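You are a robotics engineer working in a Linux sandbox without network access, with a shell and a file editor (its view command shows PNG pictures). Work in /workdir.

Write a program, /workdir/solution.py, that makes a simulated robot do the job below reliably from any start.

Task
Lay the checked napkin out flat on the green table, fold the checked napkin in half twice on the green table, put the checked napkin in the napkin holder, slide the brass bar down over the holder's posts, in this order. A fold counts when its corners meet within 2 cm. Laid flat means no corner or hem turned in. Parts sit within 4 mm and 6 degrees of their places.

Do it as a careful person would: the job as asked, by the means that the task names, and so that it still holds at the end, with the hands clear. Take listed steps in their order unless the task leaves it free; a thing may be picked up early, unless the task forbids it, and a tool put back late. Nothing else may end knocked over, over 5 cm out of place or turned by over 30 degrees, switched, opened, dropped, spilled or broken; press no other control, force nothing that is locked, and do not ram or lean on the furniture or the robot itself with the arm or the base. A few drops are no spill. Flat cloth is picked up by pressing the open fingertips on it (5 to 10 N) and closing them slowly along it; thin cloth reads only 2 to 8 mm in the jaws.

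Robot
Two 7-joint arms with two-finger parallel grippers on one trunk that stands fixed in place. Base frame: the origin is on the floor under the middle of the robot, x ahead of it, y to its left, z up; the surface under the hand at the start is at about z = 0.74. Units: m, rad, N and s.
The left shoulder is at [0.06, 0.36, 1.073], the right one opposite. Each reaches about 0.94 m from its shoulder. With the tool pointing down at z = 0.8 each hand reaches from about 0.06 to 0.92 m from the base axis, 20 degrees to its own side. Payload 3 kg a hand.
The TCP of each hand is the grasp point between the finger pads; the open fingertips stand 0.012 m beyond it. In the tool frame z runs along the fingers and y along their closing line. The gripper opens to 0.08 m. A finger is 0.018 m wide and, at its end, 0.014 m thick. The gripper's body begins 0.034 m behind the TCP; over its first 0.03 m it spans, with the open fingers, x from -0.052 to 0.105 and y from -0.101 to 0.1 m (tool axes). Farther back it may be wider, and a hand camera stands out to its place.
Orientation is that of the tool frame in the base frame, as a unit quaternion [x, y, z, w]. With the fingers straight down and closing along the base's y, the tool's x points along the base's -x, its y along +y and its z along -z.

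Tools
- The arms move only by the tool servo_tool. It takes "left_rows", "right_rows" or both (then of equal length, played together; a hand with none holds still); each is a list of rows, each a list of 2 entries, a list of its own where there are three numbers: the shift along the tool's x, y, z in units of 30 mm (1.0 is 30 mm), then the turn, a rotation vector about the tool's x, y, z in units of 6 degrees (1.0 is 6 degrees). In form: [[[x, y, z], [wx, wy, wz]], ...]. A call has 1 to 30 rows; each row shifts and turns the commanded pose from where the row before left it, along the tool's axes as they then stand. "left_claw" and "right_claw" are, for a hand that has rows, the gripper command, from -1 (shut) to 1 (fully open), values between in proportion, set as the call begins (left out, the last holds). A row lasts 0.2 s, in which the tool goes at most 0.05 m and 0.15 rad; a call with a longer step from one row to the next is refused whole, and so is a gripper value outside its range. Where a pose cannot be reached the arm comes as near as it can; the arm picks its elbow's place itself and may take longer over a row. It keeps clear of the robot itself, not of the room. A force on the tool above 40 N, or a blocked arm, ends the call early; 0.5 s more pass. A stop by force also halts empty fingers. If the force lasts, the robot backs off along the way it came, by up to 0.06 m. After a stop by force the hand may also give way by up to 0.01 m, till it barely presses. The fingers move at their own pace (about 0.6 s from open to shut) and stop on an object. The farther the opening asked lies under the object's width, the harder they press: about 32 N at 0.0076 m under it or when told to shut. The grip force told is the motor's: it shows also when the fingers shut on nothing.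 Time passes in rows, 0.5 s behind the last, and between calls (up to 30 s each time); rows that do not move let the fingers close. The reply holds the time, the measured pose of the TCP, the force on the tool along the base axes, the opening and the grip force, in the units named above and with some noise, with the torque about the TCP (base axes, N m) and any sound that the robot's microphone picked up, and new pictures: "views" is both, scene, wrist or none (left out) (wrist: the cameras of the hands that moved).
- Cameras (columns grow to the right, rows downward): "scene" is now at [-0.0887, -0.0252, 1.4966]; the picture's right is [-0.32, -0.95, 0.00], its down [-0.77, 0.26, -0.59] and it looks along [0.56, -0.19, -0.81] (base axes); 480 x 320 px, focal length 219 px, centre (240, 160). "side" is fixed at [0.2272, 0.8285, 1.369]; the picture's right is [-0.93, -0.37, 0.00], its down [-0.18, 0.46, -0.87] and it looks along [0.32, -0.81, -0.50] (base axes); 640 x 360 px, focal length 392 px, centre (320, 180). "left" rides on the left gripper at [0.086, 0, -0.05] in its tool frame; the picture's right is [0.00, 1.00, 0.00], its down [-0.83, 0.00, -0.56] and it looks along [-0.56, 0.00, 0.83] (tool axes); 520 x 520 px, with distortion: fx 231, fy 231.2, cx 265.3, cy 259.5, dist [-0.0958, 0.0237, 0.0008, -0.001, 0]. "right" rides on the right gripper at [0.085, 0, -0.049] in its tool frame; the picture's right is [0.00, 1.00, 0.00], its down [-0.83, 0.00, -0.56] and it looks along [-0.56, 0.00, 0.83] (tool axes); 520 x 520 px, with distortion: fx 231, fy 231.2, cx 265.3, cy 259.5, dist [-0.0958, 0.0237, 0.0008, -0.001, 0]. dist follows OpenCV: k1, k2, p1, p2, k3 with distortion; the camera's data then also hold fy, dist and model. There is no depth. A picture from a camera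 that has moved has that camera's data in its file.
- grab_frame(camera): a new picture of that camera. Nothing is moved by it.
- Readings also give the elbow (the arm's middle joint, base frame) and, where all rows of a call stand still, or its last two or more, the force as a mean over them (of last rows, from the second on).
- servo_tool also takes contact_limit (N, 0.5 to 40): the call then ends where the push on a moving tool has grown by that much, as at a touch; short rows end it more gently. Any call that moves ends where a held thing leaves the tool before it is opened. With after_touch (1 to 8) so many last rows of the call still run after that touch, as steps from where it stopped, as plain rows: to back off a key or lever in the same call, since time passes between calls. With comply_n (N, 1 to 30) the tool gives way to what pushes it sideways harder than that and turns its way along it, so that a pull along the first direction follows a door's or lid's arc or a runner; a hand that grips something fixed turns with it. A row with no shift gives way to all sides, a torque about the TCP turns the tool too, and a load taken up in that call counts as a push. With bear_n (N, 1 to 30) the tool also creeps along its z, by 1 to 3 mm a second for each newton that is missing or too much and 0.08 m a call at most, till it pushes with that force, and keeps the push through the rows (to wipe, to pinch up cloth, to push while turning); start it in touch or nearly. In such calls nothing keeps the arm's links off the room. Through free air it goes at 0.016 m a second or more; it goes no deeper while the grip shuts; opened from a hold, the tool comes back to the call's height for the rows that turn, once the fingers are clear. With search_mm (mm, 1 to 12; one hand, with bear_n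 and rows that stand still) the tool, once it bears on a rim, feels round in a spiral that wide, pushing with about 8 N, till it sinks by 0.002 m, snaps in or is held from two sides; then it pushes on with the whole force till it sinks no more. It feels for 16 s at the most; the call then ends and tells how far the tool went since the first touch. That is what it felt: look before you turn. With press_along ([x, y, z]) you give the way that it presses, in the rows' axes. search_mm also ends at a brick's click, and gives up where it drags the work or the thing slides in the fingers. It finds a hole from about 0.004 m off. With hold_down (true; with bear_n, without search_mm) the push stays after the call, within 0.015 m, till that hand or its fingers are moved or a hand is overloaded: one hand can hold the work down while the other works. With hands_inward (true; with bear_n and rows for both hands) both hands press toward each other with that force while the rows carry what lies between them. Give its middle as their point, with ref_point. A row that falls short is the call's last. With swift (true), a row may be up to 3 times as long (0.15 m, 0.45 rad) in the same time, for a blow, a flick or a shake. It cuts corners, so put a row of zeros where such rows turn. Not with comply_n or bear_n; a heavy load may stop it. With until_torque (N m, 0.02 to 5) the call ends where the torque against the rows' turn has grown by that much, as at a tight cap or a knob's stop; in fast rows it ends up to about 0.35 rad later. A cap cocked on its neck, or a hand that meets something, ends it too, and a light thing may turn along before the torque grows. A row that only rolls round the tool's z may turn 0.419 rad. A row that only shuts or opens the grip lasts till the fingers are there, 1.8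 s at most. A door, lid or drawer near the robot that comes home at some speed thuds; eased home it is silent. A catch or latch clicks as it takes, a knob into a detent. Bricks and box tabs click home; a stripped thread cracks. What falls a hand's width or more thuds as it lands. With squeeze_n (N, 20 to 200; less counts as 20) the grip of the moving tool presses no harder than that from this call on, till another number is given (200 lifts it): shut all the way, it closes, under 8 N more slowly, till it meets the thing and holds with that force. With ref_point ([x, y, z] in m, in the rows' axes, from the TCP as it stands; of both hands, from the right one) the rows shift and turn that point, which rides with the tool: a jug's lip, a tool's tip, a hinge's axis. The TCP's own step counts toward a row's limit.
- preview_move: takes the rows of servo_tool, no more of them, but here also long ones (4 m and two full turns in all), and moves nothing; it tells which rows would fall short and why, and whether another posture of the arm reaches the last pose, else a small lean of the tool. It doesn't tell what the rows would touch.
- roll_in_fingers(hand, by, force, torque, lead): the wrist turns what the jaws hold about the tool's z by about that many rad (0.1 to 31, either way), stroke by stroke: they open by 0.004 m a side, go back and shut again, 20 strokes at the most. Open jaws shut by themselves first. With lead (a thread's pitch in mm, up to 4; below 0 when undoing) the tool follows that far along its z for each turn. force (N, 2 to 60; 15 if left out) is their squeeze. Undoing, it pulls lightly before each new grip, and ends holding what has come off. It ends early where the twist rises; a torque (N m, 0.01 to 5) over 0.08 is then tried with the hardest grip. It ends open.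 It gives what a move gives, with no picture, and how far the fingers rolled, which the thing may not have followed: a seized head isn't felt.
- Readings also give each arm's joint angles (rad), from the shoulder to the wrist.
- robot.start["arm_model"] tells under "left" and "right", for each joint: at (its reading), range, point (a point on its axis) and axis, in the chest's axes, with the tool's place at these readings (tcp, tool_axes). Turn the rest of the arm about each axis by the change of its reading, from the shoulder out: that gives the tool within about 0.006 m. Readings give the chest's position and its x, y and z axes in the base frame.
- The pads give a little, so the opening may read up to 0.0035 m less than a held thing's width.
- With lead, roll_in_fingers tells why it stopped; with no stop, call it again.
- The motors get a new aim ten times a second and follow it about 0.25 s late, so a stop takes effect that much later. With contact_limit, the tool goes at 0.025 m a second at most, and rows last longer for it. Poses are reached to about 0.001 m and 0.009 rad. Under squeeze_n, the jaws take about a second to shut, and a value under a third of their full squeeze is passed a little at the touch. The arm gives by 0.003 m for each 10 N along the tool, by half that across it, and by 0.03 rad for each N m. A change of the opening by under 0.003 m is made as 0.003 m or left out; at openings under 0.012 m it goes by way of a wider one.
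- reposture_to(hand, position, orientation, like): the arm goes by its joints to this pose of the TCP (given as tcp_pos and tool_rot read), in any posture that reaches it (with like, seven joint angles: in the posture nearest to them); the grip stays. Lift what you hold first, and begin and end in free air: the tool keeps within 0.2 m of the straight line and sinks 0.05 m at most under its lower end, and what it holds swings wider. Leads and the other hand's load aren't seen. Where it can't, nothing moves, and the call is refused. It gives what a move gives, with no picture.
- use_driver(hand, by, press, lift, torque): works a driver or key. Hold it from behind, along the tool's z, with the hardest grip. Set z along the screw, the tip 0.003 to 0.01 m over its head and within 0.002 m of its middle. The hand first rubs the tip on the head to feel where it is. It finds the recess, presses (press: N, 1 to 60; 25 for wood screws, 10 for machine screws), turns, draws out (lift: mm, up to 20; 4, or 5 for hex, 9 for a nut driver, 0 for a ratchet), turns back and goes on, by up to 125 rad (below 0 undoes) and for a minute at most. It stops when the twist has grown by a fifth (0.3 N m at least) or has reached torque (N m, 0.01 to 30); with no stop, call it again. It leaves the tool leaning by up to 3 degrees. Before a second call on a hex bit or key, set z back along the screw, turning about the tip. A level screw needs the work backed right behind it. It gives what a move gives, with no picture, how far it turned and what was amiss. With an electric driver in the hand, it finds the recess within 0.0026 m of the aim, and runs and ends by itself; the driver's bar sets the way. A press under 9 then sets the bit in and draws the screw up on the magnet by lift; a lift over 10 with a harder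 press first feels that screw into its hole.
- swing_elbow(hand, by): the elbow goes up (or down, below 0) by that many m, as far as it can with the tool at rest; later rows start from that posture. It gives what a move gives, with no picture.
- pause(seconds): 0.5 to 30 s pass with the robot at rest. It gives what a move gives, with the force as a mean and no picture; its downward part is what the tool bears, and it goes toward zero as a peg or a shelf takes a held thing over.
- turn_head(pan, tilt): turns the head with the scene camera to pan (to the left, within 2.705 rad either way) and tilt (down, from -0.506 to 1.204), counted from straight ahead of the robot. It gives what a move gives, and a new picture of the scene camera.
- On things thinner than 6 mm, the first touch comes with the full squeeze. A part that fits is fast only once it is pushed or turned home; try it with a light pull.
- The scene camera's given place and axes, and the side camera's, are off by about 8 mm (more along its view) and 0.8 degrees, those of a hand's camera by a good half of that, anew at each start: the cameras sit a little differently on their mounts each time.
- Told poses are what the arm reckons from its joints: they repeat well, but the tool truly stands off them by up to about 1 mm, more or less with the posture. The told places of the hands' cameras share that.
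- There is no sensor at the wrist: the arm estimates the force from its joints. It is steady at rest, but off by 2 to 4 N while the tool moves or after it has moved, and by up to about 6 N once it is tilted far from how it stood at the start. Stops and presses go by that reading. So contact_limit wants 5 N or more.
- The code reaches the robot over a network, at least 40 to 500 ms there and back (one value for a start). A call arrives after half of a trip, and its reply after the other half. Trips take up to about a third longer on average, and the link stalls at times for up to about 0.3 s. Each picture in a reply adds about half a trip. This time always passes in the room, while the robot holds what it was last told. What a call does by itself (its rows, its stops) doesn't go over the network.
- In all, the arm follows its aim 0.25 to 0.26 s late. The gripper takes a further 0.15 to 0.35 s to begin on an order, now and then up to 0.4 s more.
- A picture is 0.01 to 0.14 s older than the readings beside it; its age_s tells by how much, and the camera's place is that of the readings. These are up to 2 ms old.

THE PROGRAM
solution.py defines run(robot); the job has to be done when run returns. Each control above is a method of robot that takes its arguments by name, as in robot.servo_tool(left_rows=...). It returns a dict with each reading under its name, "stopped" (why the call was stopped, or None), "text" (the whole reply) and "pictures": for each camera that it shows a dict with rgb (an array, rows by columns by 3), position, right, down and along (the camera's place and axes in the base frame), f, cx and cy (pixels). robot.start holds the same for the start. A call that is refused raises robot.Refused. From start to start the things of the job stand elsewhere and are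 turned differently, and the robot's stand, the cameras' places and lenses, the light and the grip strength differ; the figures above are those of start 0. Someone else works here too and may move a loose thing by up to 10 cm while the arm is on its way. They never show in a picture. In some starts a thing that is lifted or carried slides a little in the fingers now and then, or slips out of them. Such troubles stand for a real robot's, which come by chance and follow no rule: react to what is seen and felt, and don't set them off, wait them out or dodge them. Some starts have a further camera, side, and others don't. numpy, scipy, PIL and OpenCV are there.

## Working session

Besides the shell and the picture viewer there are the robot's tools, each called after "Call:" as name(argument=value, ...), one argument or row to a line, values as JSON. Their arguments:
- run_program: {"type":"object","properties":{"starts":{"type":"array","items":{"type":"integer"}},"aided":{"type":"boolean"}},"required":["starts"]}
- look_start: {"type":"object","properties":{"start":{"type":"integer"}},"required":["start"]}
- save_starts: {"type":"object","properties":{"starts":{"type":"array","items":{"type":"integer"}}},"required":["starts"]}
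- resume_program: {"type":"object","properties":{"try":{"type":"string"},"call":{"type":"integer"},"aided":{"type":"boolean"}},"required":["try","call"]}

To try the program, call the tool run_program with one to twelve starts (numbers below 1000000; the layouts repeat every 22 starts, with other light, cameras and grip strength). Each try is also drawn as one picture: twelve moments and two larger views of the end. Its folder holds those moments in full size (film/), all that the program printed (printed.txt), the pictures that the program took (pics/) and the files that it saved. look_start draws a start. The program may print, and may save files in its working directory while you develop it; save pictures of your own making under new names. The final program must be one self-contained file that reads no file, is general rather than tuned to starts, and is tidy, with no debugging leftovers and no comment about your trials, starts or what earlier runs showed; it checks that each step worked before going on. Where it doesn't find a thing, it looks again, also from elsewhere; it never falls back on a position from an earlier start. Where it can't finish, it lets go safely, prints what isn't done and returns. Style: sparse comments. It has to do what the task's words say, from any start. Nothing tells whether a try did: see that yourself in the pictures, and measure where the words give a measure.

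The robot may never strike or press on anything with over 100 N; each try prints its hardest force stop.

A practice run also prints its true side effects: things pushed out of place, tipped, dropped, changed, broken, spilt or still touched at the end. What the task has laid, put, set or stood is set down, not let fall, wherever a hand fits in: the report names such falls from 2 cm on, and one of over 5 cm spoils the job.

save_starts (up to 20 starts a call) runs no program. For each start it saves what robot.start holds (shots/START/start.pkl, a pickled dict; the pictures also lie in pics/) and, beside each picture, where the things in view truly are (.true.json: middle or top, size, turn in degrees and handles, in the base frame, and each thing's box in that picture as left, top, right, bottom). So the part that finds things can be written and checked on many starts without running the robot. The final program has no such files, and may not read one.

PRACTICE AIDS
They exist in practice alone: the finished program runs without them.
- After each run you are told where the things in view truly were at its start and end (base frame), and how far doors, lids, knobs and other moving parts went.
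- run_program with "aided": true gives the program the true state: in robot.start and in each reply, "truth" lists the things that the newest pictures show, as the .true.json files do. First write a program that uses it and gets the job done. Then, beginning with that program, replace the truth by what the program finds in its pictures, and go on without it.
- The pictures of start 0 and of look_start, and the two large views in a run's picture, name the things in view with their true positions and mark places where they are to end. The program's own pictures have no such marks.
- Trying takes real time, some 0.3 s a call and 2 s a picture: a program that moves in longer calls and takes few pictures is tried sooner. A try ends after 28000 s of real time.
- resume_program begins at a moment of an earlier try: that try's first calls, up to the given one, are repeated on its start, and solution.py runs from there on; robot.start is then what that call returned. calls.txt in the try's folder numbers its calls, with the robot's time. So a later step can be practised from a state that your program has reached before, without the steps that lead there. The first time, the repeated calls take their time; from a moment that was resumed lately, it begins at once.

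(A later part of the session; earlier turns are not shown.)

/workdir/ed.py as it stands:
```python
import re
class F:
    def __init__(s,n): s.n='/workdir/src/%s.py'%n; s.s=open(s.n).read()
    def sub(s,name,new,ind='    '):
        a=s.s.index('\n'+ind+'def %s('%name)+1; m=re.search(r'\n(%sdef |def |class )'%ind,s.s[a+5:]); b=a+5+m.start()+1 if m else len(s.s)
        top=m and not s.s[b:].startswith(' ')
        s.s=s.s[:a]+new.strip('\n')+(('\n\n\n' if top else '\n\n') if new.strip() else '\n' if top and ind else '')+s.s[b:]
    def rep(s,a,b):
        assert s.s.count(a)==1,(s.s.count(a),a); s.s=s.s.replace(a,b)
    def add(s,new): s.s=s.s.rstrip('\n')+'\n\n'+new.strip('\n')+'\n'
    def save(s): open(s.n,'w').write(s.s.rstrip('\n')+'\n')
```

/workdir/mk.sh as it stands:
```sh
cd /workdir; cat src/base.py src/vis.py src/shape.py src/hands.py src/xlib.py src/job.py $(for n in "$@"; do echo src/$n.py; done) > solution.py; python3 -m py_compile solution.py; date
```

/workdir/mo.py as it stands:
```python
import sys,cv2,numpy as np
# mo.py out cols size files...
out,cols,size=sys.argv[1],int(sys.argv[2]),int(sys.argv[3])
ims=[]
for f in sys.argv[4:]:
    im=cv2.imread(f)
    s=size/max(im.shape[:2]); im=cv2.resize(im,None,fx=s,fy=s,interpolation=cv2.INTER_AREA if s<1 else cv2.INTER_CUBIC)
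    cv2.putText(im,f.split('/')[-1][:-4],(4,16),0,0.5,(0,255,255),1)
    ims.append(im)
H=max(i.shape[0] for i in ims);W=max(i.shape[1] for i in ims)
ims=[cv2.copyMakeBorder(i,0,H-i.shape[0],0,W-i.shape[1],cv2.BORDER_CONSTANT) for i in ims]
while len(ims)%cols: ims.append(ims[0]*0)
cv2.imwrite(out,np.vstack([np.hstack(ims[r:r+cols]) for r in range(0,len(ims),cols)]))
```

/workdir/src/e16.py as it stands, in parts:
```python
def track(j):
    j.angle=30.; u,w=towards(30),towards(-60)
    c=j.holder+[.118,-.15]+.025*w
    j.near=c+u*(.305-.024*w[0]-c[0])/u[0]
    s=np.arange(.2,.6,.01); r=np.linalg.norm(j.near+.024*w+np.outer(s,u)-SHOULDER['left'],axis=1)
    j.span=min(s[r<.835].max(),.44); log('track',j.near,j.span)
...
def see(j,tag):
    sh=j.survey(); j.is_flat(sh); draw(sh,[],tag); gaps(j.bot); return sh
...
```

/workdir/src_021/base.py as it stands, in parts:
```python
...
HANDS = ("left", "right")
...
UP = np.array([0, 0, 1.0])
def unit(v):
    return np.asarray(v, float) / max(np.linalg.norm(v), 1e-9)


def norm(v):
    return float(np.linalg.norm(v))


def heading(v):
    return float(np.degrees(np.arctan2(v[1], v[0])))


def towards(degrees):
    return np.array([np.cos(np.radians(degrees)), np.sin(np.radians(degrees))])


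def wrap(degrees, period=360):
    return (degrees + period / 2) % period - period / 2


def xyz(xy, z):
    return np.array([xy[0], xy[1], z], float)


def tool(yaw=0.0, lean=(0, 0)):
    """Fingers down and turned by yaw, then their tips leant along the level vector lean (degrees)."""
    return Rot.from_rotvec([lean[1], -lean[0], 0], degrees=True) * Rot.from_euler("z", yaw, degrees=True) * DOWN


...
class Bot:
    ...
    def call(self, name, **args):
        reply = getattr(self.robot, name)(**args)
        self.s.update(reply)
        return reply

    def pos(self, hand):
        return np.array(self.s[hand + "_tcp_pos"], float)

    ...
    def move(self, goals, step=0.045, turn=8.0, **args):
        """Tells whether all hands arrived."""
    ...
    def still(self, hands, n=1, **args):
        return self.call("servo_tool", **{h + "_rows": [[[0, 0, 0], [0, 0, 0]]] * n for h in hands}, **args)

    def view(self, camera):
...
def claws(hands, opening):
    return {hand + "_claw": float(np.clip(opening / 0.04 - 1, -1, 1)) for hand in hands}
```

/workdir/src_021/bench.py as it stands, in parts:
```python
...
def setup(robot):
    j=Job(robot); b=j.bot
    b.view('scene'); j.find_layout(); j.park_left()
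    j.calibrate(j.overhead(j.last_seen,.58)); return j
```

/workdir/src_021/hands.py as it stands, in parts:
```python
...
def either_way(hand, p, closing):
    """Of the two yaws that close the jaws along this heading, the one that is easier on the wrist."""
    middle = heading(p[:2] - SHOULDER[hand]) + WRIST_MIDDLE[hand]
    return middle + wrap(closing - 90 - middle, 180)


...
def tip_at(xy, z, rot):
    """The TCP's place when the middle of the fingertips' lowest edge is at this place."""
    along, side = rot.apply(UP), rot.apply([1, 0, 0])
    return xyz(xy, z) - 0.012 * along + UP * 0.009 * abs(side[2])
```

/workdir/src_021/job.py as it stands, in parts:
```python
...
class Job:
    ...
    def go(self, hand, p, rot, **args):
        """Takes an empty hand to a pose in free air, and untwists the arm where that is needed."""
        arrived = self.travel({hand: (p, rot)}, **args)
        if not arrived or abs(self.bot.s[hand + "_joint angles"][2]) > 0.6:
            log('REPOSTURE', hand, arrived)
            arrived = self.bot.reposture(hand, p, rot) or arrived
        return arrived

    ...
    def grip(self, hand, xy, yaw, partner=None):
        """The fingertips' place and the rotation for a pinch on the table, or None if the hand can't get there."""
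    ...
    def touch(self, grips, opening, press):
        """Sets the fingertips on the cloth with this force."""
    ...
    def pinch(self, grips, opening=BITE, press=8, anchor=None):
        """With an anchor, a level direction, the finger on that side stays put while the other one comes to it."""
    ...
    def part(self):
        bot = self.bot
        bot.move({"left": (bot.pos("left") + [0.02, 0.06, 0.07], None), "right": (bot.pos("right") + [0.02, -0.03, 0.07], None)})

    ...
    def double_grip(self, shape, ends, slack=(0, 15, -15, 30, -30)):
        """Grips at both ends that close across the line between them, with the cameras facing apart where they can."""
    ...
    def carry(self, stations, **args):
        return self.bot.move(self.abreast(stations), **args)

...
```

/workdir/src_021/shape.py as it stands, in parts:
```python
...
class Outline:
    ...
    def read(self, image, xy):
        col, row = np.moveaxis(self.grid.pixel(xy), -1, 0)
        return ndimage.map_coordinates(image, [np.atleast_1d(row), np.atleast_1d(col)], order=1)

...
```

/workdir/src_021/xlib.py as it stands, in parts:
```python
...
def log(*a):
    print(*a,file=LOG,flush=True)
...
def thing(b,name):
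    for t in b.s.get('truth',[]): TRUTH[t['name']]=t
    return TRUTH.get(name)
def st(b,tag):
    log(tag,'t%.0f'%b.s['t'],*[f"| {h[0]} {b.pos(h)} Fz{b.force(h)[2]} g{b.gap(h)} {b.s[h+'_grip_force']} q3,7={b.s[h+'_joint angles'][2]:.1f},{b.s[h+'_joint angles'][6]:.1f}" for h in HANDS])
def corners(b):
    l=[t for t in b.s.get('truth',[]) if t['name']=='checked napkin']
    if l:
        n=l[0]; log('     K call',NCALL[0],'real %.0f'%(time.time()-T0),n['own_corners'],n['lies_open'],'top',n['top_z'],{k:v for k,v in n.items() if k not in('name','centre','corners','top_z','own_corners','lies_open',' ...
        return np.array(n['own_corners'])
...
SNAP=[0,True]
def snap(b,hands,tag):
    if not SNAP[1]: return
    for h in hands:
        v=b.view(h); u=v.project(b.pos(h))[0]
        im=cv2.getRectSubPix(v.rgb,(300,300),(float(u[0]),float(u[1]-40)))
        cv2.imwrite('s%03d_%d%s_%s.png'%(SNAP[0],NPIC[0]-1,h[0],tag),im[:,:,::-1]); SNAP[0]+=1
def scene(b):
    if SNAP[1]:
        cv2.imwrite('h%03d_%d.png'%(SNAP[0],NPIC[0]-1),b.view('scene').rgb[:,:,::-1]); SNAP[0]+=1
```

View /workdir/v/a.png

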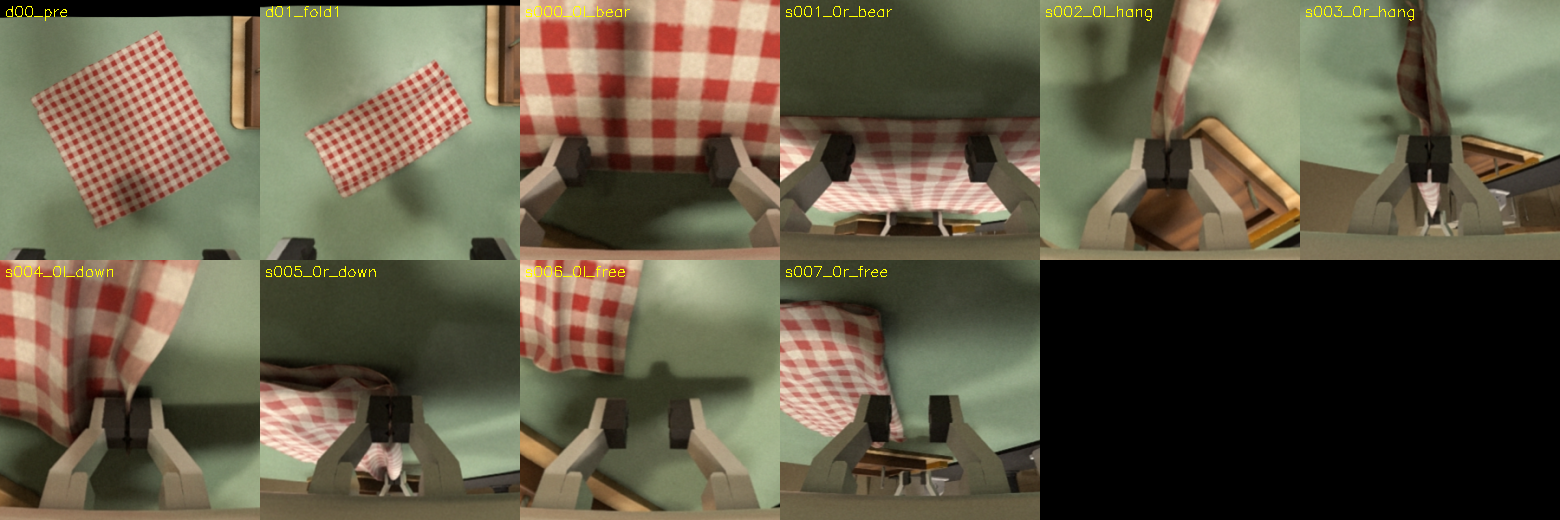

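```bash
cd /workdir && python3 - <<'E'
from ed import F
f=F('e16')
f.sub('gaps','''
def gaps(b,tag='',look=False):
    if look: b.view('right')
    n=thing(b,'checked napkin'); k=np.array(n['own_corners']); u=np.c_[[towards(30),towards(-60),[0,0]],UP]
    log('   GAPS',tag,{(i,m):(u@(k[i]-k[m])*1000).round().tolist() for i in range(4) for m in range(i) if norm(k[i]-k[m])<.1},'top',n['top_z'])
def profile(j,xy,yaw,tag):
    rot=tool(yaw,22*towards(yaw+180))
    j.go('right',xyz(xy,.80)-xyz(.06*towards(yaw),0),rot,right_claw=1); v=j.bot.view('right')
    cv2.imwrite('p%d_%s.png'%(SNAP[0],tag),v.rgb[:330,:,::-1]); SNAP[0]+=1
''','')
f.save()
E
cat > src/e17.py <<'E'
def run(robot):
    j=setup(robot); b=j.bot; track(j); SNAP[1]=False
    u,w,across=towards(j.angle),towards(j.angle-90),j.angle-90
    sh=see(j,'pre')
    c=j.corners(sh); l,r=(c[0]+c[3])/2,(c[1]+c[2])/2; along=unit(r-l)
    grips=j.double_grip(None,[l+.02*along,r-.02*along],slack=(0,))
    j.pinch(grips,.06,8); SNAP[1]=True
    top=j.near+.04*w+.40*u
    chord=heading(b.pos('right')-b.pos('left'))
    j.carry([(grips['left'][0],.17,chord),(top,.17,across)],step=.03); st(b,'hang'); gaps(b,'hang',1)
    for s,z in ((.025,.135),(.11,.05),(.16,.022),(.2,.01)):
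        j.carry([(top-s*u,z,across)],step=.02); gaps(b,'lay %.3f'%z,1)
    snap(b,HANDS,'down')
    b.still(HANDS,3,**claws(HANDS,.06)); gaps(b,'open',1); snap(b,HANDS,'open')
    b.move({h:(b.pos(h)+.05*UP,None) for h in HANDS},step=.02); gaps(b,'up',1); snap(b,HANDS,'up'); j.part()
    sh=see(j,'fold1')
E
sh mk.sh bench e16 e17
```

```text
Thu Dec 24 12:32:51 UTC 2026
```

Call:
resume_program(
  try="024_start2",
  call=215,
  aided=true,
)

```text
start 2: the program ran to its end; ended at 534 s after 38 calls; force stops 0; side effects: none; picture: runs/028_start2/film.png
truly, at the start (base frame, m): checked napkin middle [0.547, -0.731, 0.76], its own corners [[0.65, -0.701, 0.741], [0.567, -0.777, 0.741], [0.573, -0.781, 0.778], [0.492, -0.62, 0.741]], 26% lying open; green table top [0.596, -0.3, 0.74], turned -90.0 degrees; napkin holder top [0.442, -0.02, 0.756], turned -90.0 degrees; brass bar middle [0.277, -0.02, 0.757], turned -90.0 degrees; napkin holder middle [0.442, -0.02, 0.784], turned -90.0 degrees; slim maple board middle [0.405, -0.02, 0.745], turned -90.0 degrees
truly, at the end (base frame, m): checked napkin middle [0.608, -0.377, 0.743], its own corners [[0.571, -0.202, 0.743], [0.594, -0.193, 0.743], [0.766, -0.475, 0.741], [0.744, -0.486, 0.754]], 51% lying open; green table top [0.596, -0.3, 0.74], turned -90.0 degrees; napkin holder top [0.442, -0.02, 0.756], turned -90.0 degrees; brass bar middle [0.277, -0.02, 0.757], turned -90.0 degrees; napkin holder middle [0.442, -0.02, 0.784], turned -90.0 degrees; slim maple board middle [0.405, -0.02, 0.745], turned -90.0 degrees
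```

```bash
cd /workdir && cat > last.sh <<'E'
# last.sh cols size [grep]
d=$(ls -d /workdir/runs/* | tail -1); cd $d; echo $d; grep -E "${3:-GAPS|!!|===|HOLDER|PREVIEW|REPOST}" log.txt | cut -c1-230; grep -A12 Traceback printed.txt | tail -8
python3 /workdir/mo.py /workdir/v/a.png $1 $2 $(ls -tr [dsph][0-9]*.png | tail -${4:-24})
E
sh last.sh 4 300
```

```text
/workdir/runs/028_start2
   GAPS  {} top 0.752
   GAPS hang {(1, 0): [4.0, -2.0, -13.0], (3, 2): [7.0, 8.0, 30.0]} top 0.922
   GAPS lay 0.135 {(1, 0): [-8.0, -2.0, -6.0], (3, 2): [-18.0, 7.0, 6.0]} top 0.889
   GAPS lay 0.050 {(1, 0): [-18.0, -6.0, 0.0], (3, 2): [-15.0, 5.0, 9.0]} top 0.802
   GAPS lay 0.022 {(1, 0): [1.0, -1.0, -1.0], (3, 2): [-24.0, 6.0, 12.0]} top 0.775
   GAPS lay 0.010 {(1, 0): [24.0, 4.0, 2.0], (3, 2): [-25.0, -1.0, 13.0]} top 0.765
   GAPS open {(1, 0): [24.0, 4.0, 0.0], (3, 2): [-25.0, -1.0, 13.0]} top 0.759
   GAPS up {(1, 0): [24.0, 4.0, 0.0], (3, 2): [-25.0, -1.0, 13.0]} top 0.76
   GAPS  {(1, 0): [24.0, 4.0, 0.0], (3, 2): [-25.0, -1.0, 13.0]} top 0.76
```

View /workdir/v/a.png

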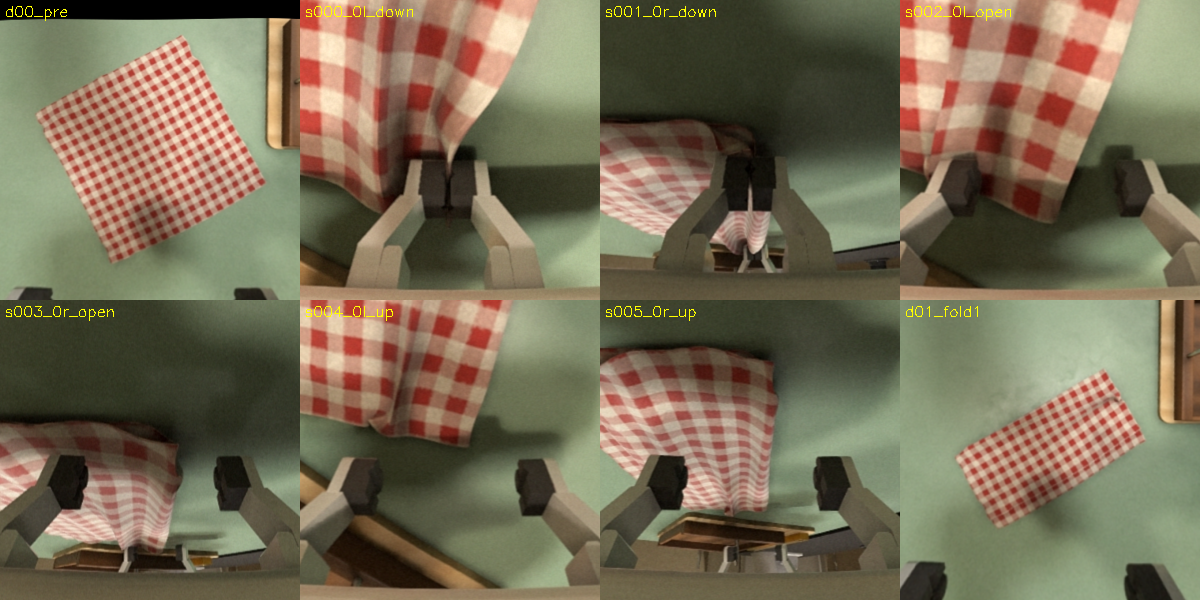

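```bash
cd /workdir && cat > src/e17.py <<'E'
def run(robot):
    j=setup(robot); b=j.bot; track(j); SNAP[1]=False
    u,w,across=towards(j.angle),towards(j.angle-90),j.angle-90
    sh=see(j,'pre')
    c=j.corners(sh); l,r=(c[0]+c[3])/2,(c[1]+c[2])/2; along=unit(r-l)
    grips=j.double_grip(None,[l+.035*along,r-.035*along],slack=(0,))
    j.pinch(grips,.045,8); SNAP[1]=True
    top=j.near+.055*w+.42*u
    chord=heading(b.pos('right')-b.pos('left'))
    j.carry([(grips['left'][0],.19,chord),(top,.19,across)],step=.03); st(b,'hang'); b.call('pause',seconds=1); gaps(b,'hang',1); snap(b,HANDS,'hang')
    for s,z in ((.03,.155),(.09,.11),(.17,.06),(.22,.035),(.25,.022),(.27,.012)):
        j.carry([(top-s*u,z,across)],step=.02); gaps(b,'lay %.3f'%z,1); snap(b,HANDS,'%.3f'%z)
    b.still(HANDS,3,**claws(HANDS,.04)); gaps(b,'open',1)
    b.move({h:(b.pos(h)+.05*UP,None) for h in HANDS},step=.02); gaps(b,'up',1); snap(b,HANDS,'up'); j.part()
    sh=see(j,'fold1')
E
sh mk.sh bench e16 e17
```

```text
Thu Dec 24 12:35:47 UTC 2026
```

Call:
resume_program(
  try="024_start2",
  call=215,
  aided=true,
)

```text
start 2: the program ran to its end; ended at 540 s after 53 calls; force stops 0; side effects: none; picture: runs/029_start2/film.png
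truly, at the start (base frame, m): checked napkin middle [0.547, -0.731, 0.76], its own corners [[0.65, -0.701, 0.741], [0.567, -0.777, 0.741], [0.573, -0.781, 0.778], [0.492, -0.62, 0.741]], 26% lying open; green table top [0.596, -0.3, 0.74], turned -90.0 degrees; napkin holder top [0.442, -0.02, 0.756], turned -90.0 degrees; brass bar middle [0.277, -0.02, 0.757], turned -90.0 degrees; napkin holder middle [0.442, -0.02, 0.784], turned -90.0 degrees; slim maple board middle [0.405, -0.02, 0.745], turned -90.0 degrees
truly, at the end (base frame, m): checked napkin middle [0.573, -0.399, 0.742], its own corners [[0.55, -0.214, 0.741], [0.552, -0.222, 0.741], [0.721, -0.508, 0.741], [0.719, -0.501, 0.752]], 51% lying open; green table top [0.596, -0.3, 0.74], turned -90.0 degrees; napkin holder top [0.442, -0.02, 0.756], turned -90.0 degrees; brass bar middle [0.277, -0.02, 0.757], turned -90.0 degrees; napkin holder middle [0.442, -0.02, 0.784], turned -90.0 degrees; slim maple board middle [0.405, -0.02, 0.745], turned -90.0 degrees
```

```bash
cd /workdir && sh last.sh 6 250 'GAPS|!!|shut' 17
```

```text
/workdir/runs/029_start2
   GAPS  {} top 0.752
shut t499 | l [ 0.502 -0.277  0.756] Fz8.4 g0.0018 43.1 q3,7=0.2,-3.0 | r [ 0.623 -0.505  0.755] Fz8.2 g0.0018 43.2 q3,7=0.4,-2.3
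   GAPS hang {(1, 0): [4.0, 3.0, -2.0], (3, 2): [17.0, -3.0, 4.0]} top 0.945
   GAPS lay 0.155 {(1, 0): [3.0, 5.0, -2.0], (3, 2): [15.0, -4.0, 4.0]} top 0.911
   GAPS lay 0.110 {(1, 0): [-8.0, 7.0, 0.0], (3, 2): [17.0, -10.0, 7.0]} top 0.866
   GAPS lay 0.060 {(1, 0): [-4.0, 7.0, 0.0], (3, 2): [11.0, -9.0, 12.0]} top 0.815
   GAPS lay 0.035 {(1, 0): [-4.0, 8.0, 0.0], (3, 2): [6.0, -7.0, 12.0]} top 0.791
   GAPS lay 0.022 {(1, 0): [-4.0, 8.0, 0.0], (3, 2): [5.0, -6.0, 12.0]} top 0.777
   GAPS lay 0.012 {(1, 0): [-2.0, 8.0, 0.0], (3, 2): [2.0, -7.0, 12.0]} top 0.769
   GAPS open {(1, 0): [-2.0, 8.0, 0.0], (3, 2): [2.0, -7.0, 11.0]} top 0.757
   GAPS up {(1, 0): [-2.0, 8.0, 0.0], (3, 2): [2.0, -7.0, 11.0]} top 0.757
   GAPS  {(1, 0): [-2.0, 8.0, 0.0], (3, 2): [2.0, -7.0, 11.0]} top 0.757
```

View /workdir/v/a.png

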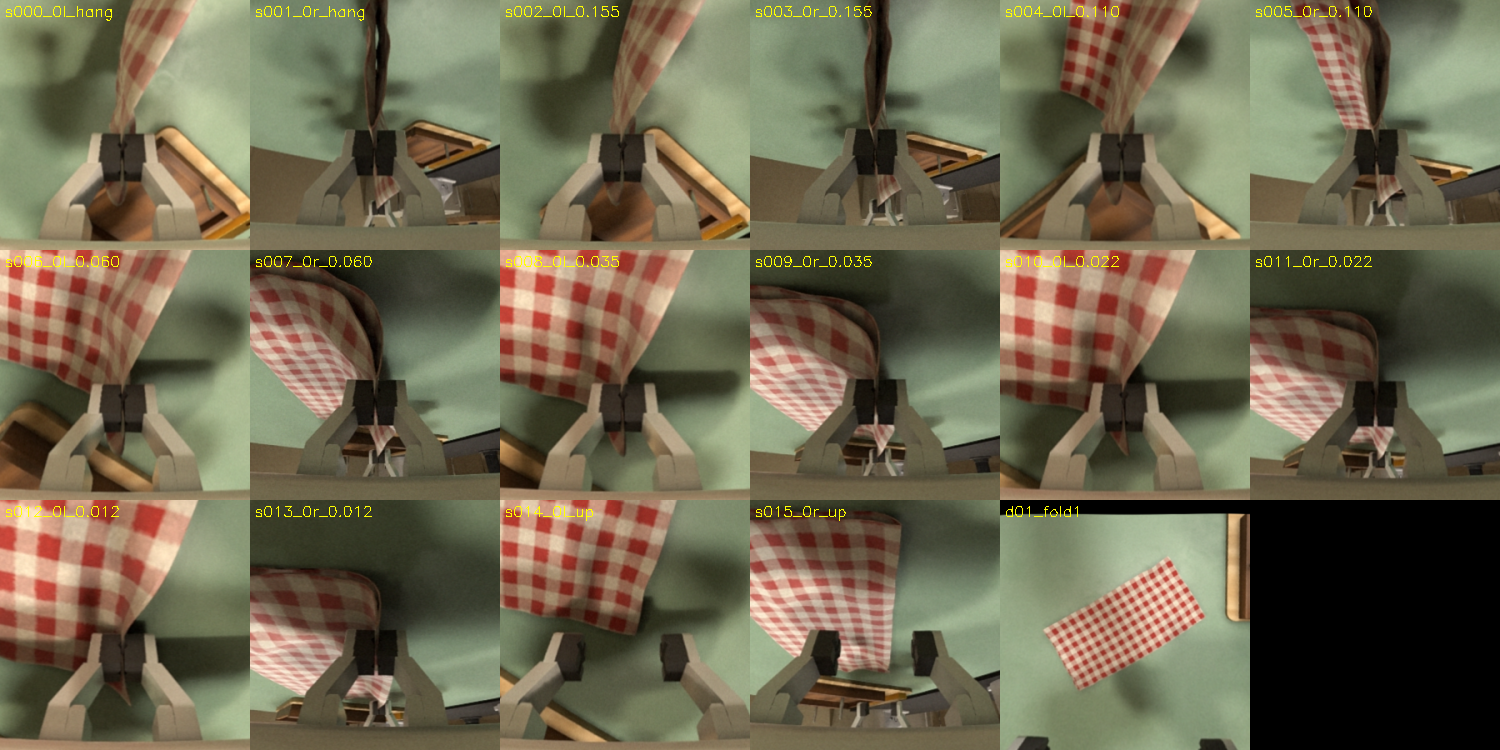

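```bash
cd /workdir && tail -2 runs/029_start2/calls.txt; cat > src/e17.py <<'E'
def run(robot):
    j=setup(robot); b=j.bot; track(j); SNAP[1]=False; H=['right']
    u,w,across=towards(j.angle),towards(j.angle-90),j.angle-90
    sh=see(j,'pre')
    c=j.corners(sh); m=c.mean(0); along=unit(c[1]+c[2]-c[0]-c[3])
    xy=m+.01*u
    g=j.grip('right',xy,either_way('right',xy,heading(along))); SNAP[1]=True
    j.pinch({'right':g},.045,15)
    rot=tool(90); top=np.array([.78,-.42])
    b.move({'right':[(xyz(xy,.95),None),(tip_at(top,.93,rot),rot)]},step=.025,turn=5); b.call('pause',seconds=1); gaps(b,'hang',1); snap(b,H,'hang'); scene(b)
    for s,z in ((.03,.155),(.09,.11),(.17,.06),(.22,.035),(.25,.022),(.27,.012)):
        b.move({'right':(tip_at(top-[s,0],.74+z,rot),rot)},step=.02); gaps(b,'lay %.3f'%z,1)
    snap(b,H,'down')
    b.still(H,3,**claws(H,.04)); gaps(b,'open',1)
    b.move({h:(b.pos(h)+.05*UP,None) for h in H},step=.02); gaps(b,'up',1); snap(b,H,'up')
    j.last_seen=top-[.2,0]
    sh=see(j,'fold2')
E
sh mk.sh bench e16 e17
```

```text
267 539.2 s servo_tool
268 539.5 s grab_frame
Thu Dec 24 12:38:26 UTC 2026
```

Call:
resume_program(
  try="029_start2",
  call=268,
  aided=true,
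)

```text
start 2: the program ran to its end; ended at 599 s after 40 calls; force stops 0; side effects: none; picture: runs/030_start2/film.png
truly, at the start (base frame, m): checked napkin middle [0.547, -0.731, 0.76], its own corners [[0.65, -0.701, 0.741], [0.567, -0.777, 0.741], [0.573, -0.781, 0.778], [0.492, -0.62, 0.741]], 26% lying open; green table top [0.596, -0.3, 0.74], turned -90.0 degrees; napkin holder top [0.442, -0.02, 0.756], turned -90.0 degrees; brass bar middle [0.277, -0.02, 0.757], turned -90.0 degrees; napkin holder middle [0.442, -0.02, 0.784], turned -90.0 degrees; slim maple board middle [0.405, -0.02, 0.745], turned -90.0 degrees
truly, at the end (base frame, m): checked napkin middle [0.614, -0.431, 0.749], its own corners [[0.644, -0.334, 0.752], [0.646, -0.454, 0.741], [0.755, -0.471, 0.741], [0.647, -0.334, 0.765]], 32% lying open; green table top [0.596, -0.3, 0.74], turned -90.0 degrees; napkin holder top [0.442, -0.02, 0.756], turned -90.0 degrees; brass bar middle [0.277, -0.02, 0.757], turned -90.0 degrees; napkin holder middle [0.442, -0.02, 0.784], turned -90.0 degrees; slim maple board middle [0.405, -0.02, 0.745], turned -90.0 degrees
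```

```bash
cd /workdir && sh last.sh 6 260 'GAPS|!!|shut' 17
```

```text
/workdir/runs/030_start2
   GAPS  {(1, 0): [-2.0, 8.0, 0.0], (3, 2): [2.0, -7.0, 11.0]} top 0.757
shut t569 | l [0.413 0.08  1.012] Fz2.1 g0.0798 0.0 q3,7=-0.0,-1.1 | r [ 0.577 -0.397  0.754] Fz15.7 g0.0021 12.3 q3,7=0.2,-0.3
   GAPS hang {(3, 0): [29.0, 16.0, 7.0]} top 0.943
   GAPS lay 0.155 {(2, 0): [-57.0, 81.0, 0.0], (3, 0): [26.0, 7.0, 6.0]} top 0.91
   GAPS lay 0.110 {(3, 0): [19.0, 20.0, 0.0]} top 0.865
   GAPS lay 0.060 {(3, 0): [18.0, 14.0, -3.0]} top 0.815
   GAPS lay 0.035 {(3, 0): [14.0, 8.0, 6.0]} top 0.81
   GAPS lay 0.022 {(3, 0): [7.0, 2.0, 11.0]} top 0.783
   GAPS lay 0.012 {(3, 0): [3.0, 2.0, 13.0]} top 0.78
   GAPS open {(3, 0): [3.0, 2.0, 13.0]} top 0.781
   GAPS up {(3, 0): [3.0, 2.0, 13.0]} top 0.781
   GAPS  {(3, 0): [3.0, 2.0, 13.0]} top 0.781
```

View /workdir/v/a.png

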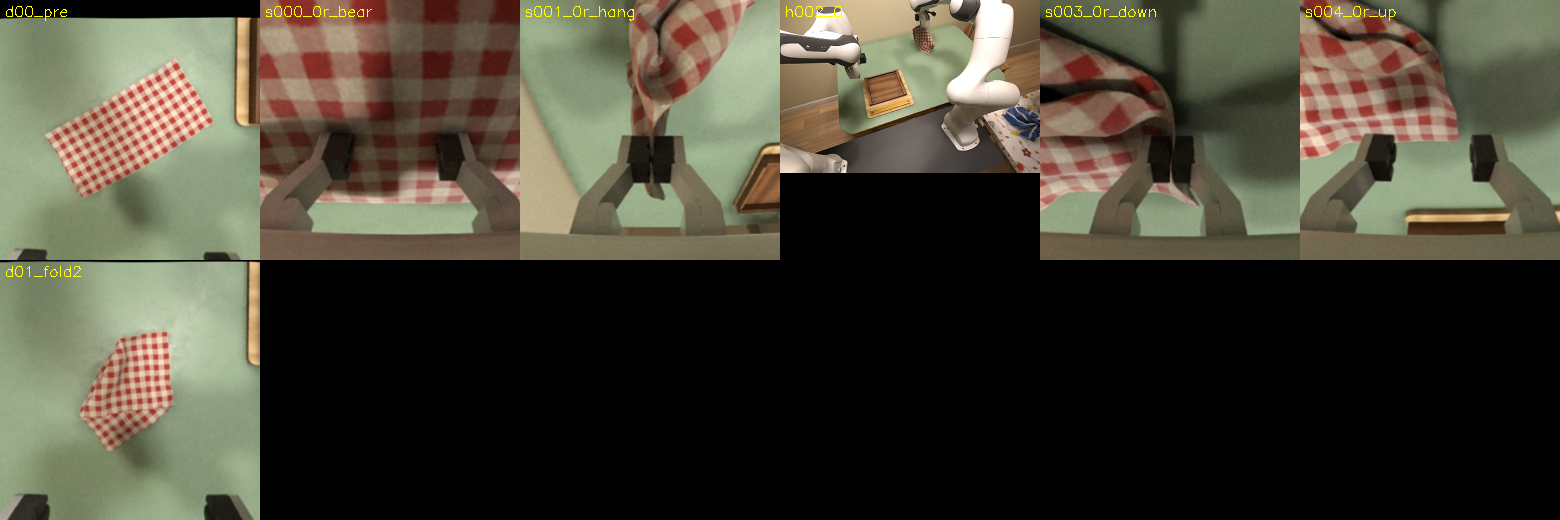

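```bash
cd /workdir && python3 - <<'E'
s=open('src/e17.py').read()
s=s.replace("g=j.grip('right',xy,either_way('right',xy,heading(along))); SNAP[1]=True","yaw=either_way('right',xy,heading(along)); g=(xy,tool(yaw,-17*towards(yaw))); SNAP[1]=True")
s=s.replace("j.pinch({'right':g},.045,15)","""j.touch({'right':g},.07,18); st(b,'bear'); gaps(b,'bear',1); corners(b)
    for o in (.055,.04,.025,.013): b.still(H,1,bear_n=18,**claws(H,o)); st(b,'shut%.3f'%o); gaps(b,'',1)
    snap(b,H,'mid'); b.still(H,1,bear_n=18,**claws(H,0)); st(b,'shut'); gaps(b,'shut',1)
    b.move({'right':(b.pos('right')+.03*UP,None)},step=.01); st(b,'shut lift'); snap(b,H,'lift')""")
open('src/e17.py','w').write(s)
E
sh mk.sh bench e16 e17
```

```text
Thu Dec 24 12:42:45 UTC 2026
```

Call:
resume_program(
  try="029_start2",
  call=268,
  aided=true,
)

```text
start 2: the program ran to its end; ended at 609 s after 51 calls; force stops 0; side effects: none; picture: runs/031_start2/film.png
truly, at the start (base frame, m): checked napkin middle [0.547, -0.731, 0.76], its own corners [[0.65, -0.701, 0.741], [0.567, -0.777, 0.741], [0.573, -0.781, 0.778], [0.492, -0.62, 0.741]], 26% lying open; green table top [0.596, -0.3, 0.74], turned -90.0 degrees; napkin holder top [0.442, -0.02, 0.756], turned -90.0 degrees; brass bar middle [0.277, -0.02, 0.757], turned -90.0 degrees; napkin holder middle [0.442, -0.02, 0.784], turned -90.0 degrees; slim maple board middle [0.405, -0.02, 0.745], turned -90.0 degrees
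truly, at the end (base frame, m): checked napkin middle [0.562, -0.406, 0.746], its own corners [[0.606, -0.314, 0.741], [0.621, -0.323, 0.741], [0.624, -0.31, 0.741], [0.608, -0.349, 0.776]], 25% lying open; green table top [0.596, -0.3, 0.74], turned -90.0 degrees; napkin holder top [0.442, -0.02, 0.756], turned -90.0 degrees; brass bar middle [0.277, -0.02, 0.757], turned -90.0 degrees; napkin holder middle [0.442, -0.02, 0.784], turned -90.0 degrees; slim maple board middle [0.405, -0.02, 0.745], turned -90.0 degrees
```

```bash
cd /workdir && sh last.sh 4 280 'GAPS|!!|shut' 8 | sed 's/| l .*| r/| r/'
```

```text
/workdir/runs/031_start2
   GAPS  {(1, 0): [-2.0, 8.0, 0.0], (3, 2): [2.0, -7.0, 11.0]} top 0.757
   GAPS bear {(1, 0): [-2.0, 8.0, 0.0], (3, 2): [2.0, -7.0, 11.0]} top 0.756
shut0.055 t565 | r [ 0.581 -0.395  0.756] Fz20.9 g0.0539 2.2 q3,7=0.3,-0.2
   GAPS  {(1, 0): [-1.0, 5.0, 0.0], (3, 2): [3.0, -7.0, 11.0]} top 0.756
   !! 16 servo_tool 566.9 stopped in row 1 (right hand): the held thing left the tool; the commanded pose is now the measured one
shut0.040 t567 | r [ 0.581 -0.395  0.756] Fz3.1 g0.0385 0.0 q3,7=0.3,-0.2
   GAPS  {(1, 0): [-1.0, 4.0, 0.0], (3, 2): [3.0, -7.0, 11.0]} top 0.764
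shut0.025 t569 | r [ 0.582 -0.396  0.756] Fz20.2 g0.0245 2.5 q3,7=0.3,-0.2
   GAPS  {(1, 0): [-1.0, 3.0, 0.0], (3, 2): [2.0, -8.0, 11.0]} top 0.77
shut0.013 t571 | r [ 0.581 -0.395  0.756] Fz17.3 g0.014 7.1 q3,7=0.3,-0.2
   GAPS  {(1, 0): [-1.0, 3.0, 0.0], (3, 2): [1.0, -12.0, 12.0]} top 0.774
shut t578 | r [ 0.582 -0.396  0.756] Fz19.5 g0.0049 5.8 q3,7=0.3,-0.2
   GAPS shut {(1, 0): [-1.0, 3.0, -1.0], (3, 2): [1.0, -13.0, 12.0]} top 0.782
shut lift t580 | r [ 0.579 -0.396  0.778] Fz0.5 g0.0032 42.5 q3,7=0.3,-0.2
   GAPS hang {(1, 0): [-1.0, -3.0, -7.0], (2, 0): [21.0, 38.0, -12.0], (2, 1): [21.0, 41.0, -5.0], (3, 0): [11.0, 71.0, -9.0], (3, 1): [12.0, 74.0, -2.0], (3, 2): [-10.0, 33.0, 3.0]} top 0.954
   GAPS lay 0.155 {(1, 0): [-1.0, -2.0, -8.0], (2, 0): [21.0, 38.0, -13.0], (2, 1): [22.0, 39.0, -5.0], (3, 0): [11.0, 70.0, -10.0], (3, 1): [13.0, 72.0, -2.0], (3, 2): [-10.0, 33.0, 3.0]} top 0.92
   GAPS lay 0.110 {(1, 0): [18.0, 19.0, 0.0], (2, 0): [59.0, 54.0, 7.0], (2, 1): [41.0, 35.0, 7.0], (3, 1): [32.0, 83.0, 1.0], (3, 2): [-9.0, 48.0, -6.0]} top 0.874
   GAPS lay 0.060 {(1, 0): [11.0, 12.0, -5.0], (2, 0): [34.0, 14.0, -5.0], (2, 1): [22.0, 1.0, 0.0], (3, 0): [8.0, 53.0, 27.0], (3, 1): [-3.0, 41.0, 32.0], (3, 2): [-25.0, 40.0, 32.0]} top 0.825
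   GAPS lay 0.035 {(1, 0): [8.0, 14.0, -1.0], (2, 0): [25.0, 10.0, -1.0], (2, 1): [16.0, -4.0, 0.0], (3, 0): [-7.0, 41.0, 34.0], (3, 1): [-15.0, 27.0, 35.0], (3, 2): [-31.0, 32.0, 35.0]} top 0.801
   GAPS lay 0.022 {(1, 0): [8.0, 15.0, -1.0], (2, 0): [20.0, 7.0, -1.0], (2, 1): [13.0, -8.0, 0.0], (3, 0): [-12.0, 38.0, 34.0], (3, 1): [-19.0, 23.0, 35.0], (3, 2): [-32.0, 31.0, 35.0]} top 0.788
   GAPS lay 0.012 {(1, 0): [8.0, 15.0, 0.0], (2, 0): [18.0, 6.0, 0.0], (2, 1): [10.0, -9.0, 0.0], (3, 0): [-17.0, 33.0, 35.0], (3, 1): [-24.0, 18.0, 35.0], (3, 2): [-34.0, 28.0, 35.0]} top 0.782
   GAPS open {(1, 0): [9.0, 14.0, 0.0], (2, 0): [18.0, 6.0, 0.0], (2, 1): [9.0, -9.0, 0.0], (3, 0): [-16.0, 32.0, 35.0], (3, 1): [-25.0, 18.0, 35.0], (3, 2): [-34.0, 27.0, 35.0]} top 0.777
   GAPS up {(1, 0): [8.0, 15.0, 0.0], (2, 0): [18.0, 6.0, 0.0], (2, 1): [9.0, -10.0, 0.0], (3, 0): [-16.0, 31.0, 35.0], (3, 1): [-24.0, 16.0, 35.0], (3, 2): [-33.0, 26.0, 35.0]} top 0.776
   GAPS  {(1, 0): [8.0, 15.0, 0.0], (2, 0): [18.0, 6.0, 0.0], (2, 1): [9.0, -10.0, 0.0], (3, 0): [-16.0, 31.0, 35.0], (3, 1): [-24.0, 16.0, 35.0], (3, 2): [-33.0, 26.0, 35.0]} top 0.776
```

View /workdir/v/a.png

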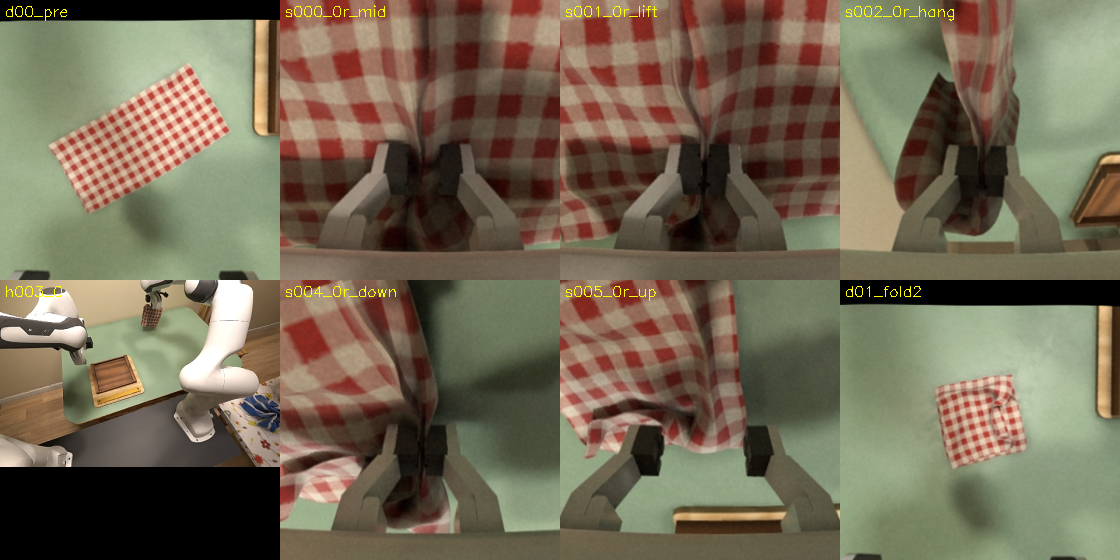

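```bash
cd /workdir && cat > src/e17.py <<'E'
INSET,OPEN,LEAN,PRESS,TIP=.04,.06,-17,18,0
def run(robot):
    j=setup(robot); b=j.bot; track(j); SNAP[1]=False; H=['right']
    sh=see(j,'pre')
    c=j.corners(sh); along=unit(c[1]+c[2]-c[0]-c[3]); out=towards(heading(along)+90)
    xy=(c[2]+c[3])/2-INSET*out
    yaw=heading(out); g=(xy,tool(yaw,LEAN*towards(yaw))); SNAP[1]=True
    j.touch({'right':g},OPEN,PRESS); st(b,'bear')
    b.still(H,1,bear_n=PRESS,**claws(H,0)); st(b,'shut'); gaps(b,'shut',1)
    b.move({'right':(b.pos('right')+.03*UP,None)},step=.01); st(b,'shut lift'); snap(b,H,'lift')
    rot=tool(90,(LEAN+TIP)*towards(90)); top=np.array([.76,-.40])
    b.move({'right':[(xyz(xy,.95),None),(tip_at(top,.93,rot),rot)]},step=.025,turn=5); b.call('pause',seconds=1); gaps(b,'hang',1); snap(b,H,'hang')
    for s,z in ((.03,.155),(.09,.11),(.17,.06),(.22,.035),(.25,.022),(.27,.012)):
        b.move({'right':(tip_at(top-[s,0],.74+z,rot),rot)},step=.02)
        if z in(.11,.06): gaps(b,'lay %.3f'%z,1); snap(b,H,'%.3f'%z)
    snap(b,H,'down')
    b.still(H,3,**claws(H,.04))
    b.move({h:(b.pos(h)+.05*UP,None) for h in H},step=.02); snap(b,H,'up')
    j.last_seen=top-[.2,0]
    sh=see(j,'fold2')
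E
sh mk.sh bench e16 e17
```

```text
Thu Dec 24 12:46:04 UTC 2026
```

Call:
resume_program(
  try="029_start2",
  call=268,
  aided=true,
)

```text
start 2: the program ran to its end; ended at 597 s after 36 calls; force stops 0; side effects: none; picture: runs/032_start2/film.png
truly, at the start (base frame, m): checked napkin middle [0.547, -0.731, 0.76], its own corners [[0.65, -0.701, 0.741], [0.567, -0.777, 0.741], [0.573, -0.781, 0.778], [0.492, -0.62, 0.741]], 26% lying open; green table top [0.596, -0.3, 0.74], turned -90.0 degrees; napkin holder top [0.442, -0.02, 0.756], turned -90.0 degrees; brass bar middle [0.277, -0.02, 0.757], turned -90.0 degrees; napkin holder middle [0.442, -0.02, 0.784], turned -90.0 degrees; slim maple board middle [0.405, -0.02, 0.745], turned -90.0 degrees
truly, at the end (base frame, m): checked napkin middle [0.566, -0.403, 0.747], its own corners [[0.583, -0.292, 0.744], [0.619, -0.31, 0.741], [0.624, -0.306, 0.741], [0.638, -0.356, 0.746]], 27% lying open; green table top [0.596, -0.3, 0.74], turned -90.0 degrees; napkin holder top [0.442, -0.02, 0.756], turned -90.0 degrees; brass bar middle [0.277, -0.02, 0.757], turned -90.0 degrees; napkin holder middle [0.442, -0.02, 0.784], turned -90.0 degrees; slim maple board middle [0.405, -0.02, 0.745], turned -90.0 degrees
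```

```bash
cd /workdir && sh last.sh 4 280 'GAPS|!!|shut' 7 | sed 's/| l .*| r/| r/'
```

```text
/workdir/runs/032_start2
   GAPS  {(1, 0): [-2.0, 8.0, 0.0], (3, 2): [2.0, -7.0, 11.0]} top 0.757
shut t568 | r [ 0.605 -0.38   0.756] Fz18.3 g0.0056 10.2 q3,7=0.3,-0.2
   GAPS shut {(1, 0): [-10.0, -8.0, 0.0], (3, 2): [-3.0, -18.0, 10.0]} top 0.765
shut lift t571 | r [ 0.602 -0.38   0.777] Fz0.3 g0.0021 43.1 q3,7=0.3,-0.2
   GAPS hang {(1, 0): [14.0, 6.0, -15.0], (2, 0): [40.0, 29.0, -19.0], (2, 1): [26.0, 23.0, -4.0], (3, 0): [38.0, 78.0, -12.0], (3, 1): [24.0, 72.0, 3.0], (3, 2): [-2.0, 49.0, 7.0]} top 0.952
   GAPS lay 0.110 {(1, 0): [35.0, 34.0, 0.0], (2, 0): [61.0, 51.0, 0.0], (2, 1): [26.0, 17.0, 0.0], (3, 1): [23.0, 79.0, 0.0], (3, 2): [-3.0, 62.0, 0.0]} top 0.871
   GAPS lay 0.060 {(1, 0): [28.0, 38.0, -5.0], (2, 0): [40.0, 42.0, -5.0], (2, 1): [13.0, 4.0, 0.0], (3, 0): [26.0, 93.0, -4.0], (3, 1): [-1.0, 55.0, 1.0], (3, 2): [-14.0, 51.0, 1.0]} top 0.822
   GAPS  {(1, 0): [22.0, 34.0, -3.0], (2, 0): [29.0, 33.0, -3.0], (2, 1): [6.0, -1.0, 0.0], (3, 0): [16.0, 83.0, 2.0], (3, 1): [-7.0, 49.0, 5.0], (3, 2): [-13.0, 50.0, 5.0]} top 0.78
```

View /workdir/v/a.png

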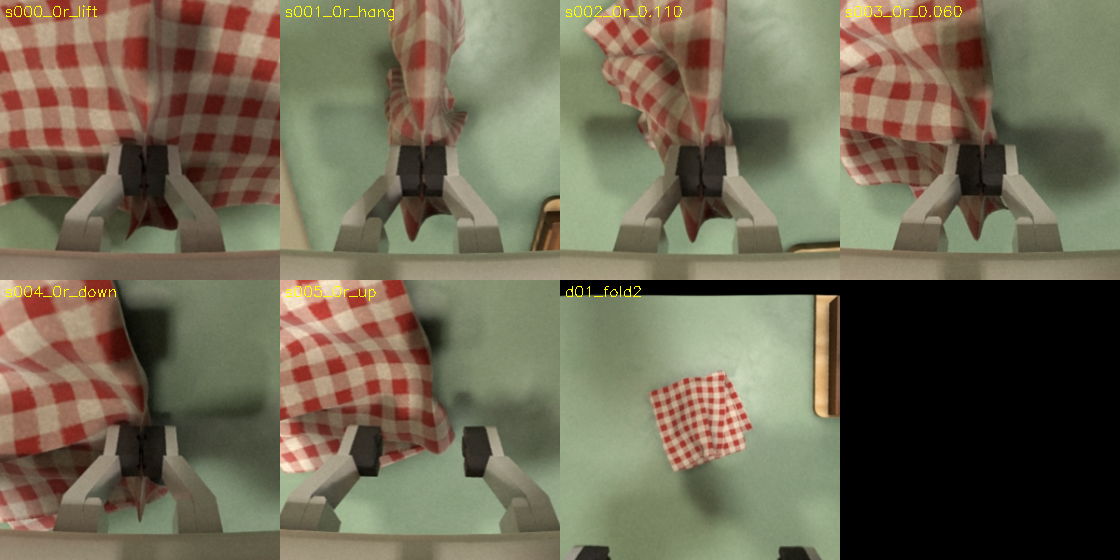

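```bash
cd /workdir && cat > src/e17.py <<'E'
def spin(j,sh,by,press=10,off=0):
    b=j.bot; H=['right']
    box=sh.box(); al=max(box[1]-box[0],box[2]-box[1],key=norm); xy=box.mean(0)+off
    yaw=either_way('right',xy,heading(al)+by/2)-by/2
    j.touch({'right':(xy,tool(yaw))},.08,press); st(b,'press'); snap(b,H,'press')
    b.move({'right':(None,tool(yaw+by))},turn=4,bear_n=press); st(b,'turned'); snap(b,H,'turned')
    b.move({'right':(b.pos('right')+.05*UP,None)},step=.025)
def see2(j,tag):
    sh=see(j,tag); box=sh.box(); al=max(box[1]-box[0],box[2]-box[1],key=norm); log('=== axis',wrap(heading(al),180),box.mean(0),norm(al)); return sh
def run(robot):
    j=setup(robot); b=j.bot; track(j); SNAP[1]=False
    sh=see2(j,'pre'); SNAP[1]=True
    spin(j,sh,45); sh=see2(j,'a')
    spin(j,sh,50); sh=see2(j,'b')
E
sh mk.sh bench e16 e17
```

```text
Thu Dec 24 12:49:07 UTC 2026
```

Call:
resume_program(
  try="029_start2",
  call=268,
  aided=true,
)

```text
start 2: the program ran to its end; ended at 590 s after 28 calls; force stops 0; side effects: none; picture: runs/033_start2/film.png
truly, at the start (base frame, m): checked napkin middle [0.547, -0.731, 0.76], its own corners [[0.65, -0.701, 0.741], [0.567, -0.777, 0.741], [0.573, -0.781, 0.778], [0.492, -0.62, 0.741]], 26% lying open; green table top [0.596, -0.3, 0.74], turned -90.0 degrees; napkin holder top [0.442, -0.02, 0.756], turned -90.0 degrees; brass bar middle [0.277, -0.02, 0.757], turned -90.0 degrees; napkin holder middle [0.442, -0.02, 0.784], turned -90.0 degrees; slim maple board middle [0.405, -0.02, 0.745], turned -90.0 degrees
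truly, at the end (base frame, m): checked napkin middle [0.572, -0.396, 0.742], its own corners [[0.391, -0.413, 0.741], [0.396, -0.407, 0.741], [0.682, -0.251, 0.741], [0.675, -0.252, 0.752]], 50% lying open; green table top [0.596, -0.3, 0.74], turned -90.0 degrees; napkin holder top [0.442, -0.02, 0.756], turned -90.0 degrees; brass bar middle [0.277, -0.02, 0.757], turned -90.0 degrees; napkin holder middle [0.442, -0.02, 0.784], turned -90.0 degrees; slim maple board middle [0.405, -0.02, 0.745], turned -90.0 degrees
```

```bash
cd /workdir && sh last.sh 4 300 'GAPS|!!|===|turned' 7 | sed 's/| l .*| r/| r/'
```

```text
/workdir/runs/033_start2
   GAPS  {(1, 0): [-2.0, 8.0, 0.0], (3, 2): [2.0, -7.0, 11.0]} top 0.757
=== axis -59.54852834755902 [ 0.57  -0.399] 0.3394461290956904
turned t566 | r [ 0.57  -0.399  0.754] Fz8.9 g0.0798 0.1 q3,7=0.4,-1.0
   GAPS  {(1, 0): [6.0, 4.0, 0.0], (3, 2): [-3.0, -7.0, 11.0]} top 0.754
=== axis -18.648058077428942 [ 0.571 -0.397] 0.33673053873471837
turned t583 | r [ 0.572 -0.396  0.753] Fz11.7 g0.0798 0.1 q3,7=0.5,-1.7
   GAPS  {(1, 0): [7.0, -3.0, 0.0], (3, 2): [-7.0, -3.0, 11.0]} top 0.754
=== axis 28.956289204794544 [ 0.573 -0.397] 0.3366175322894489
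```

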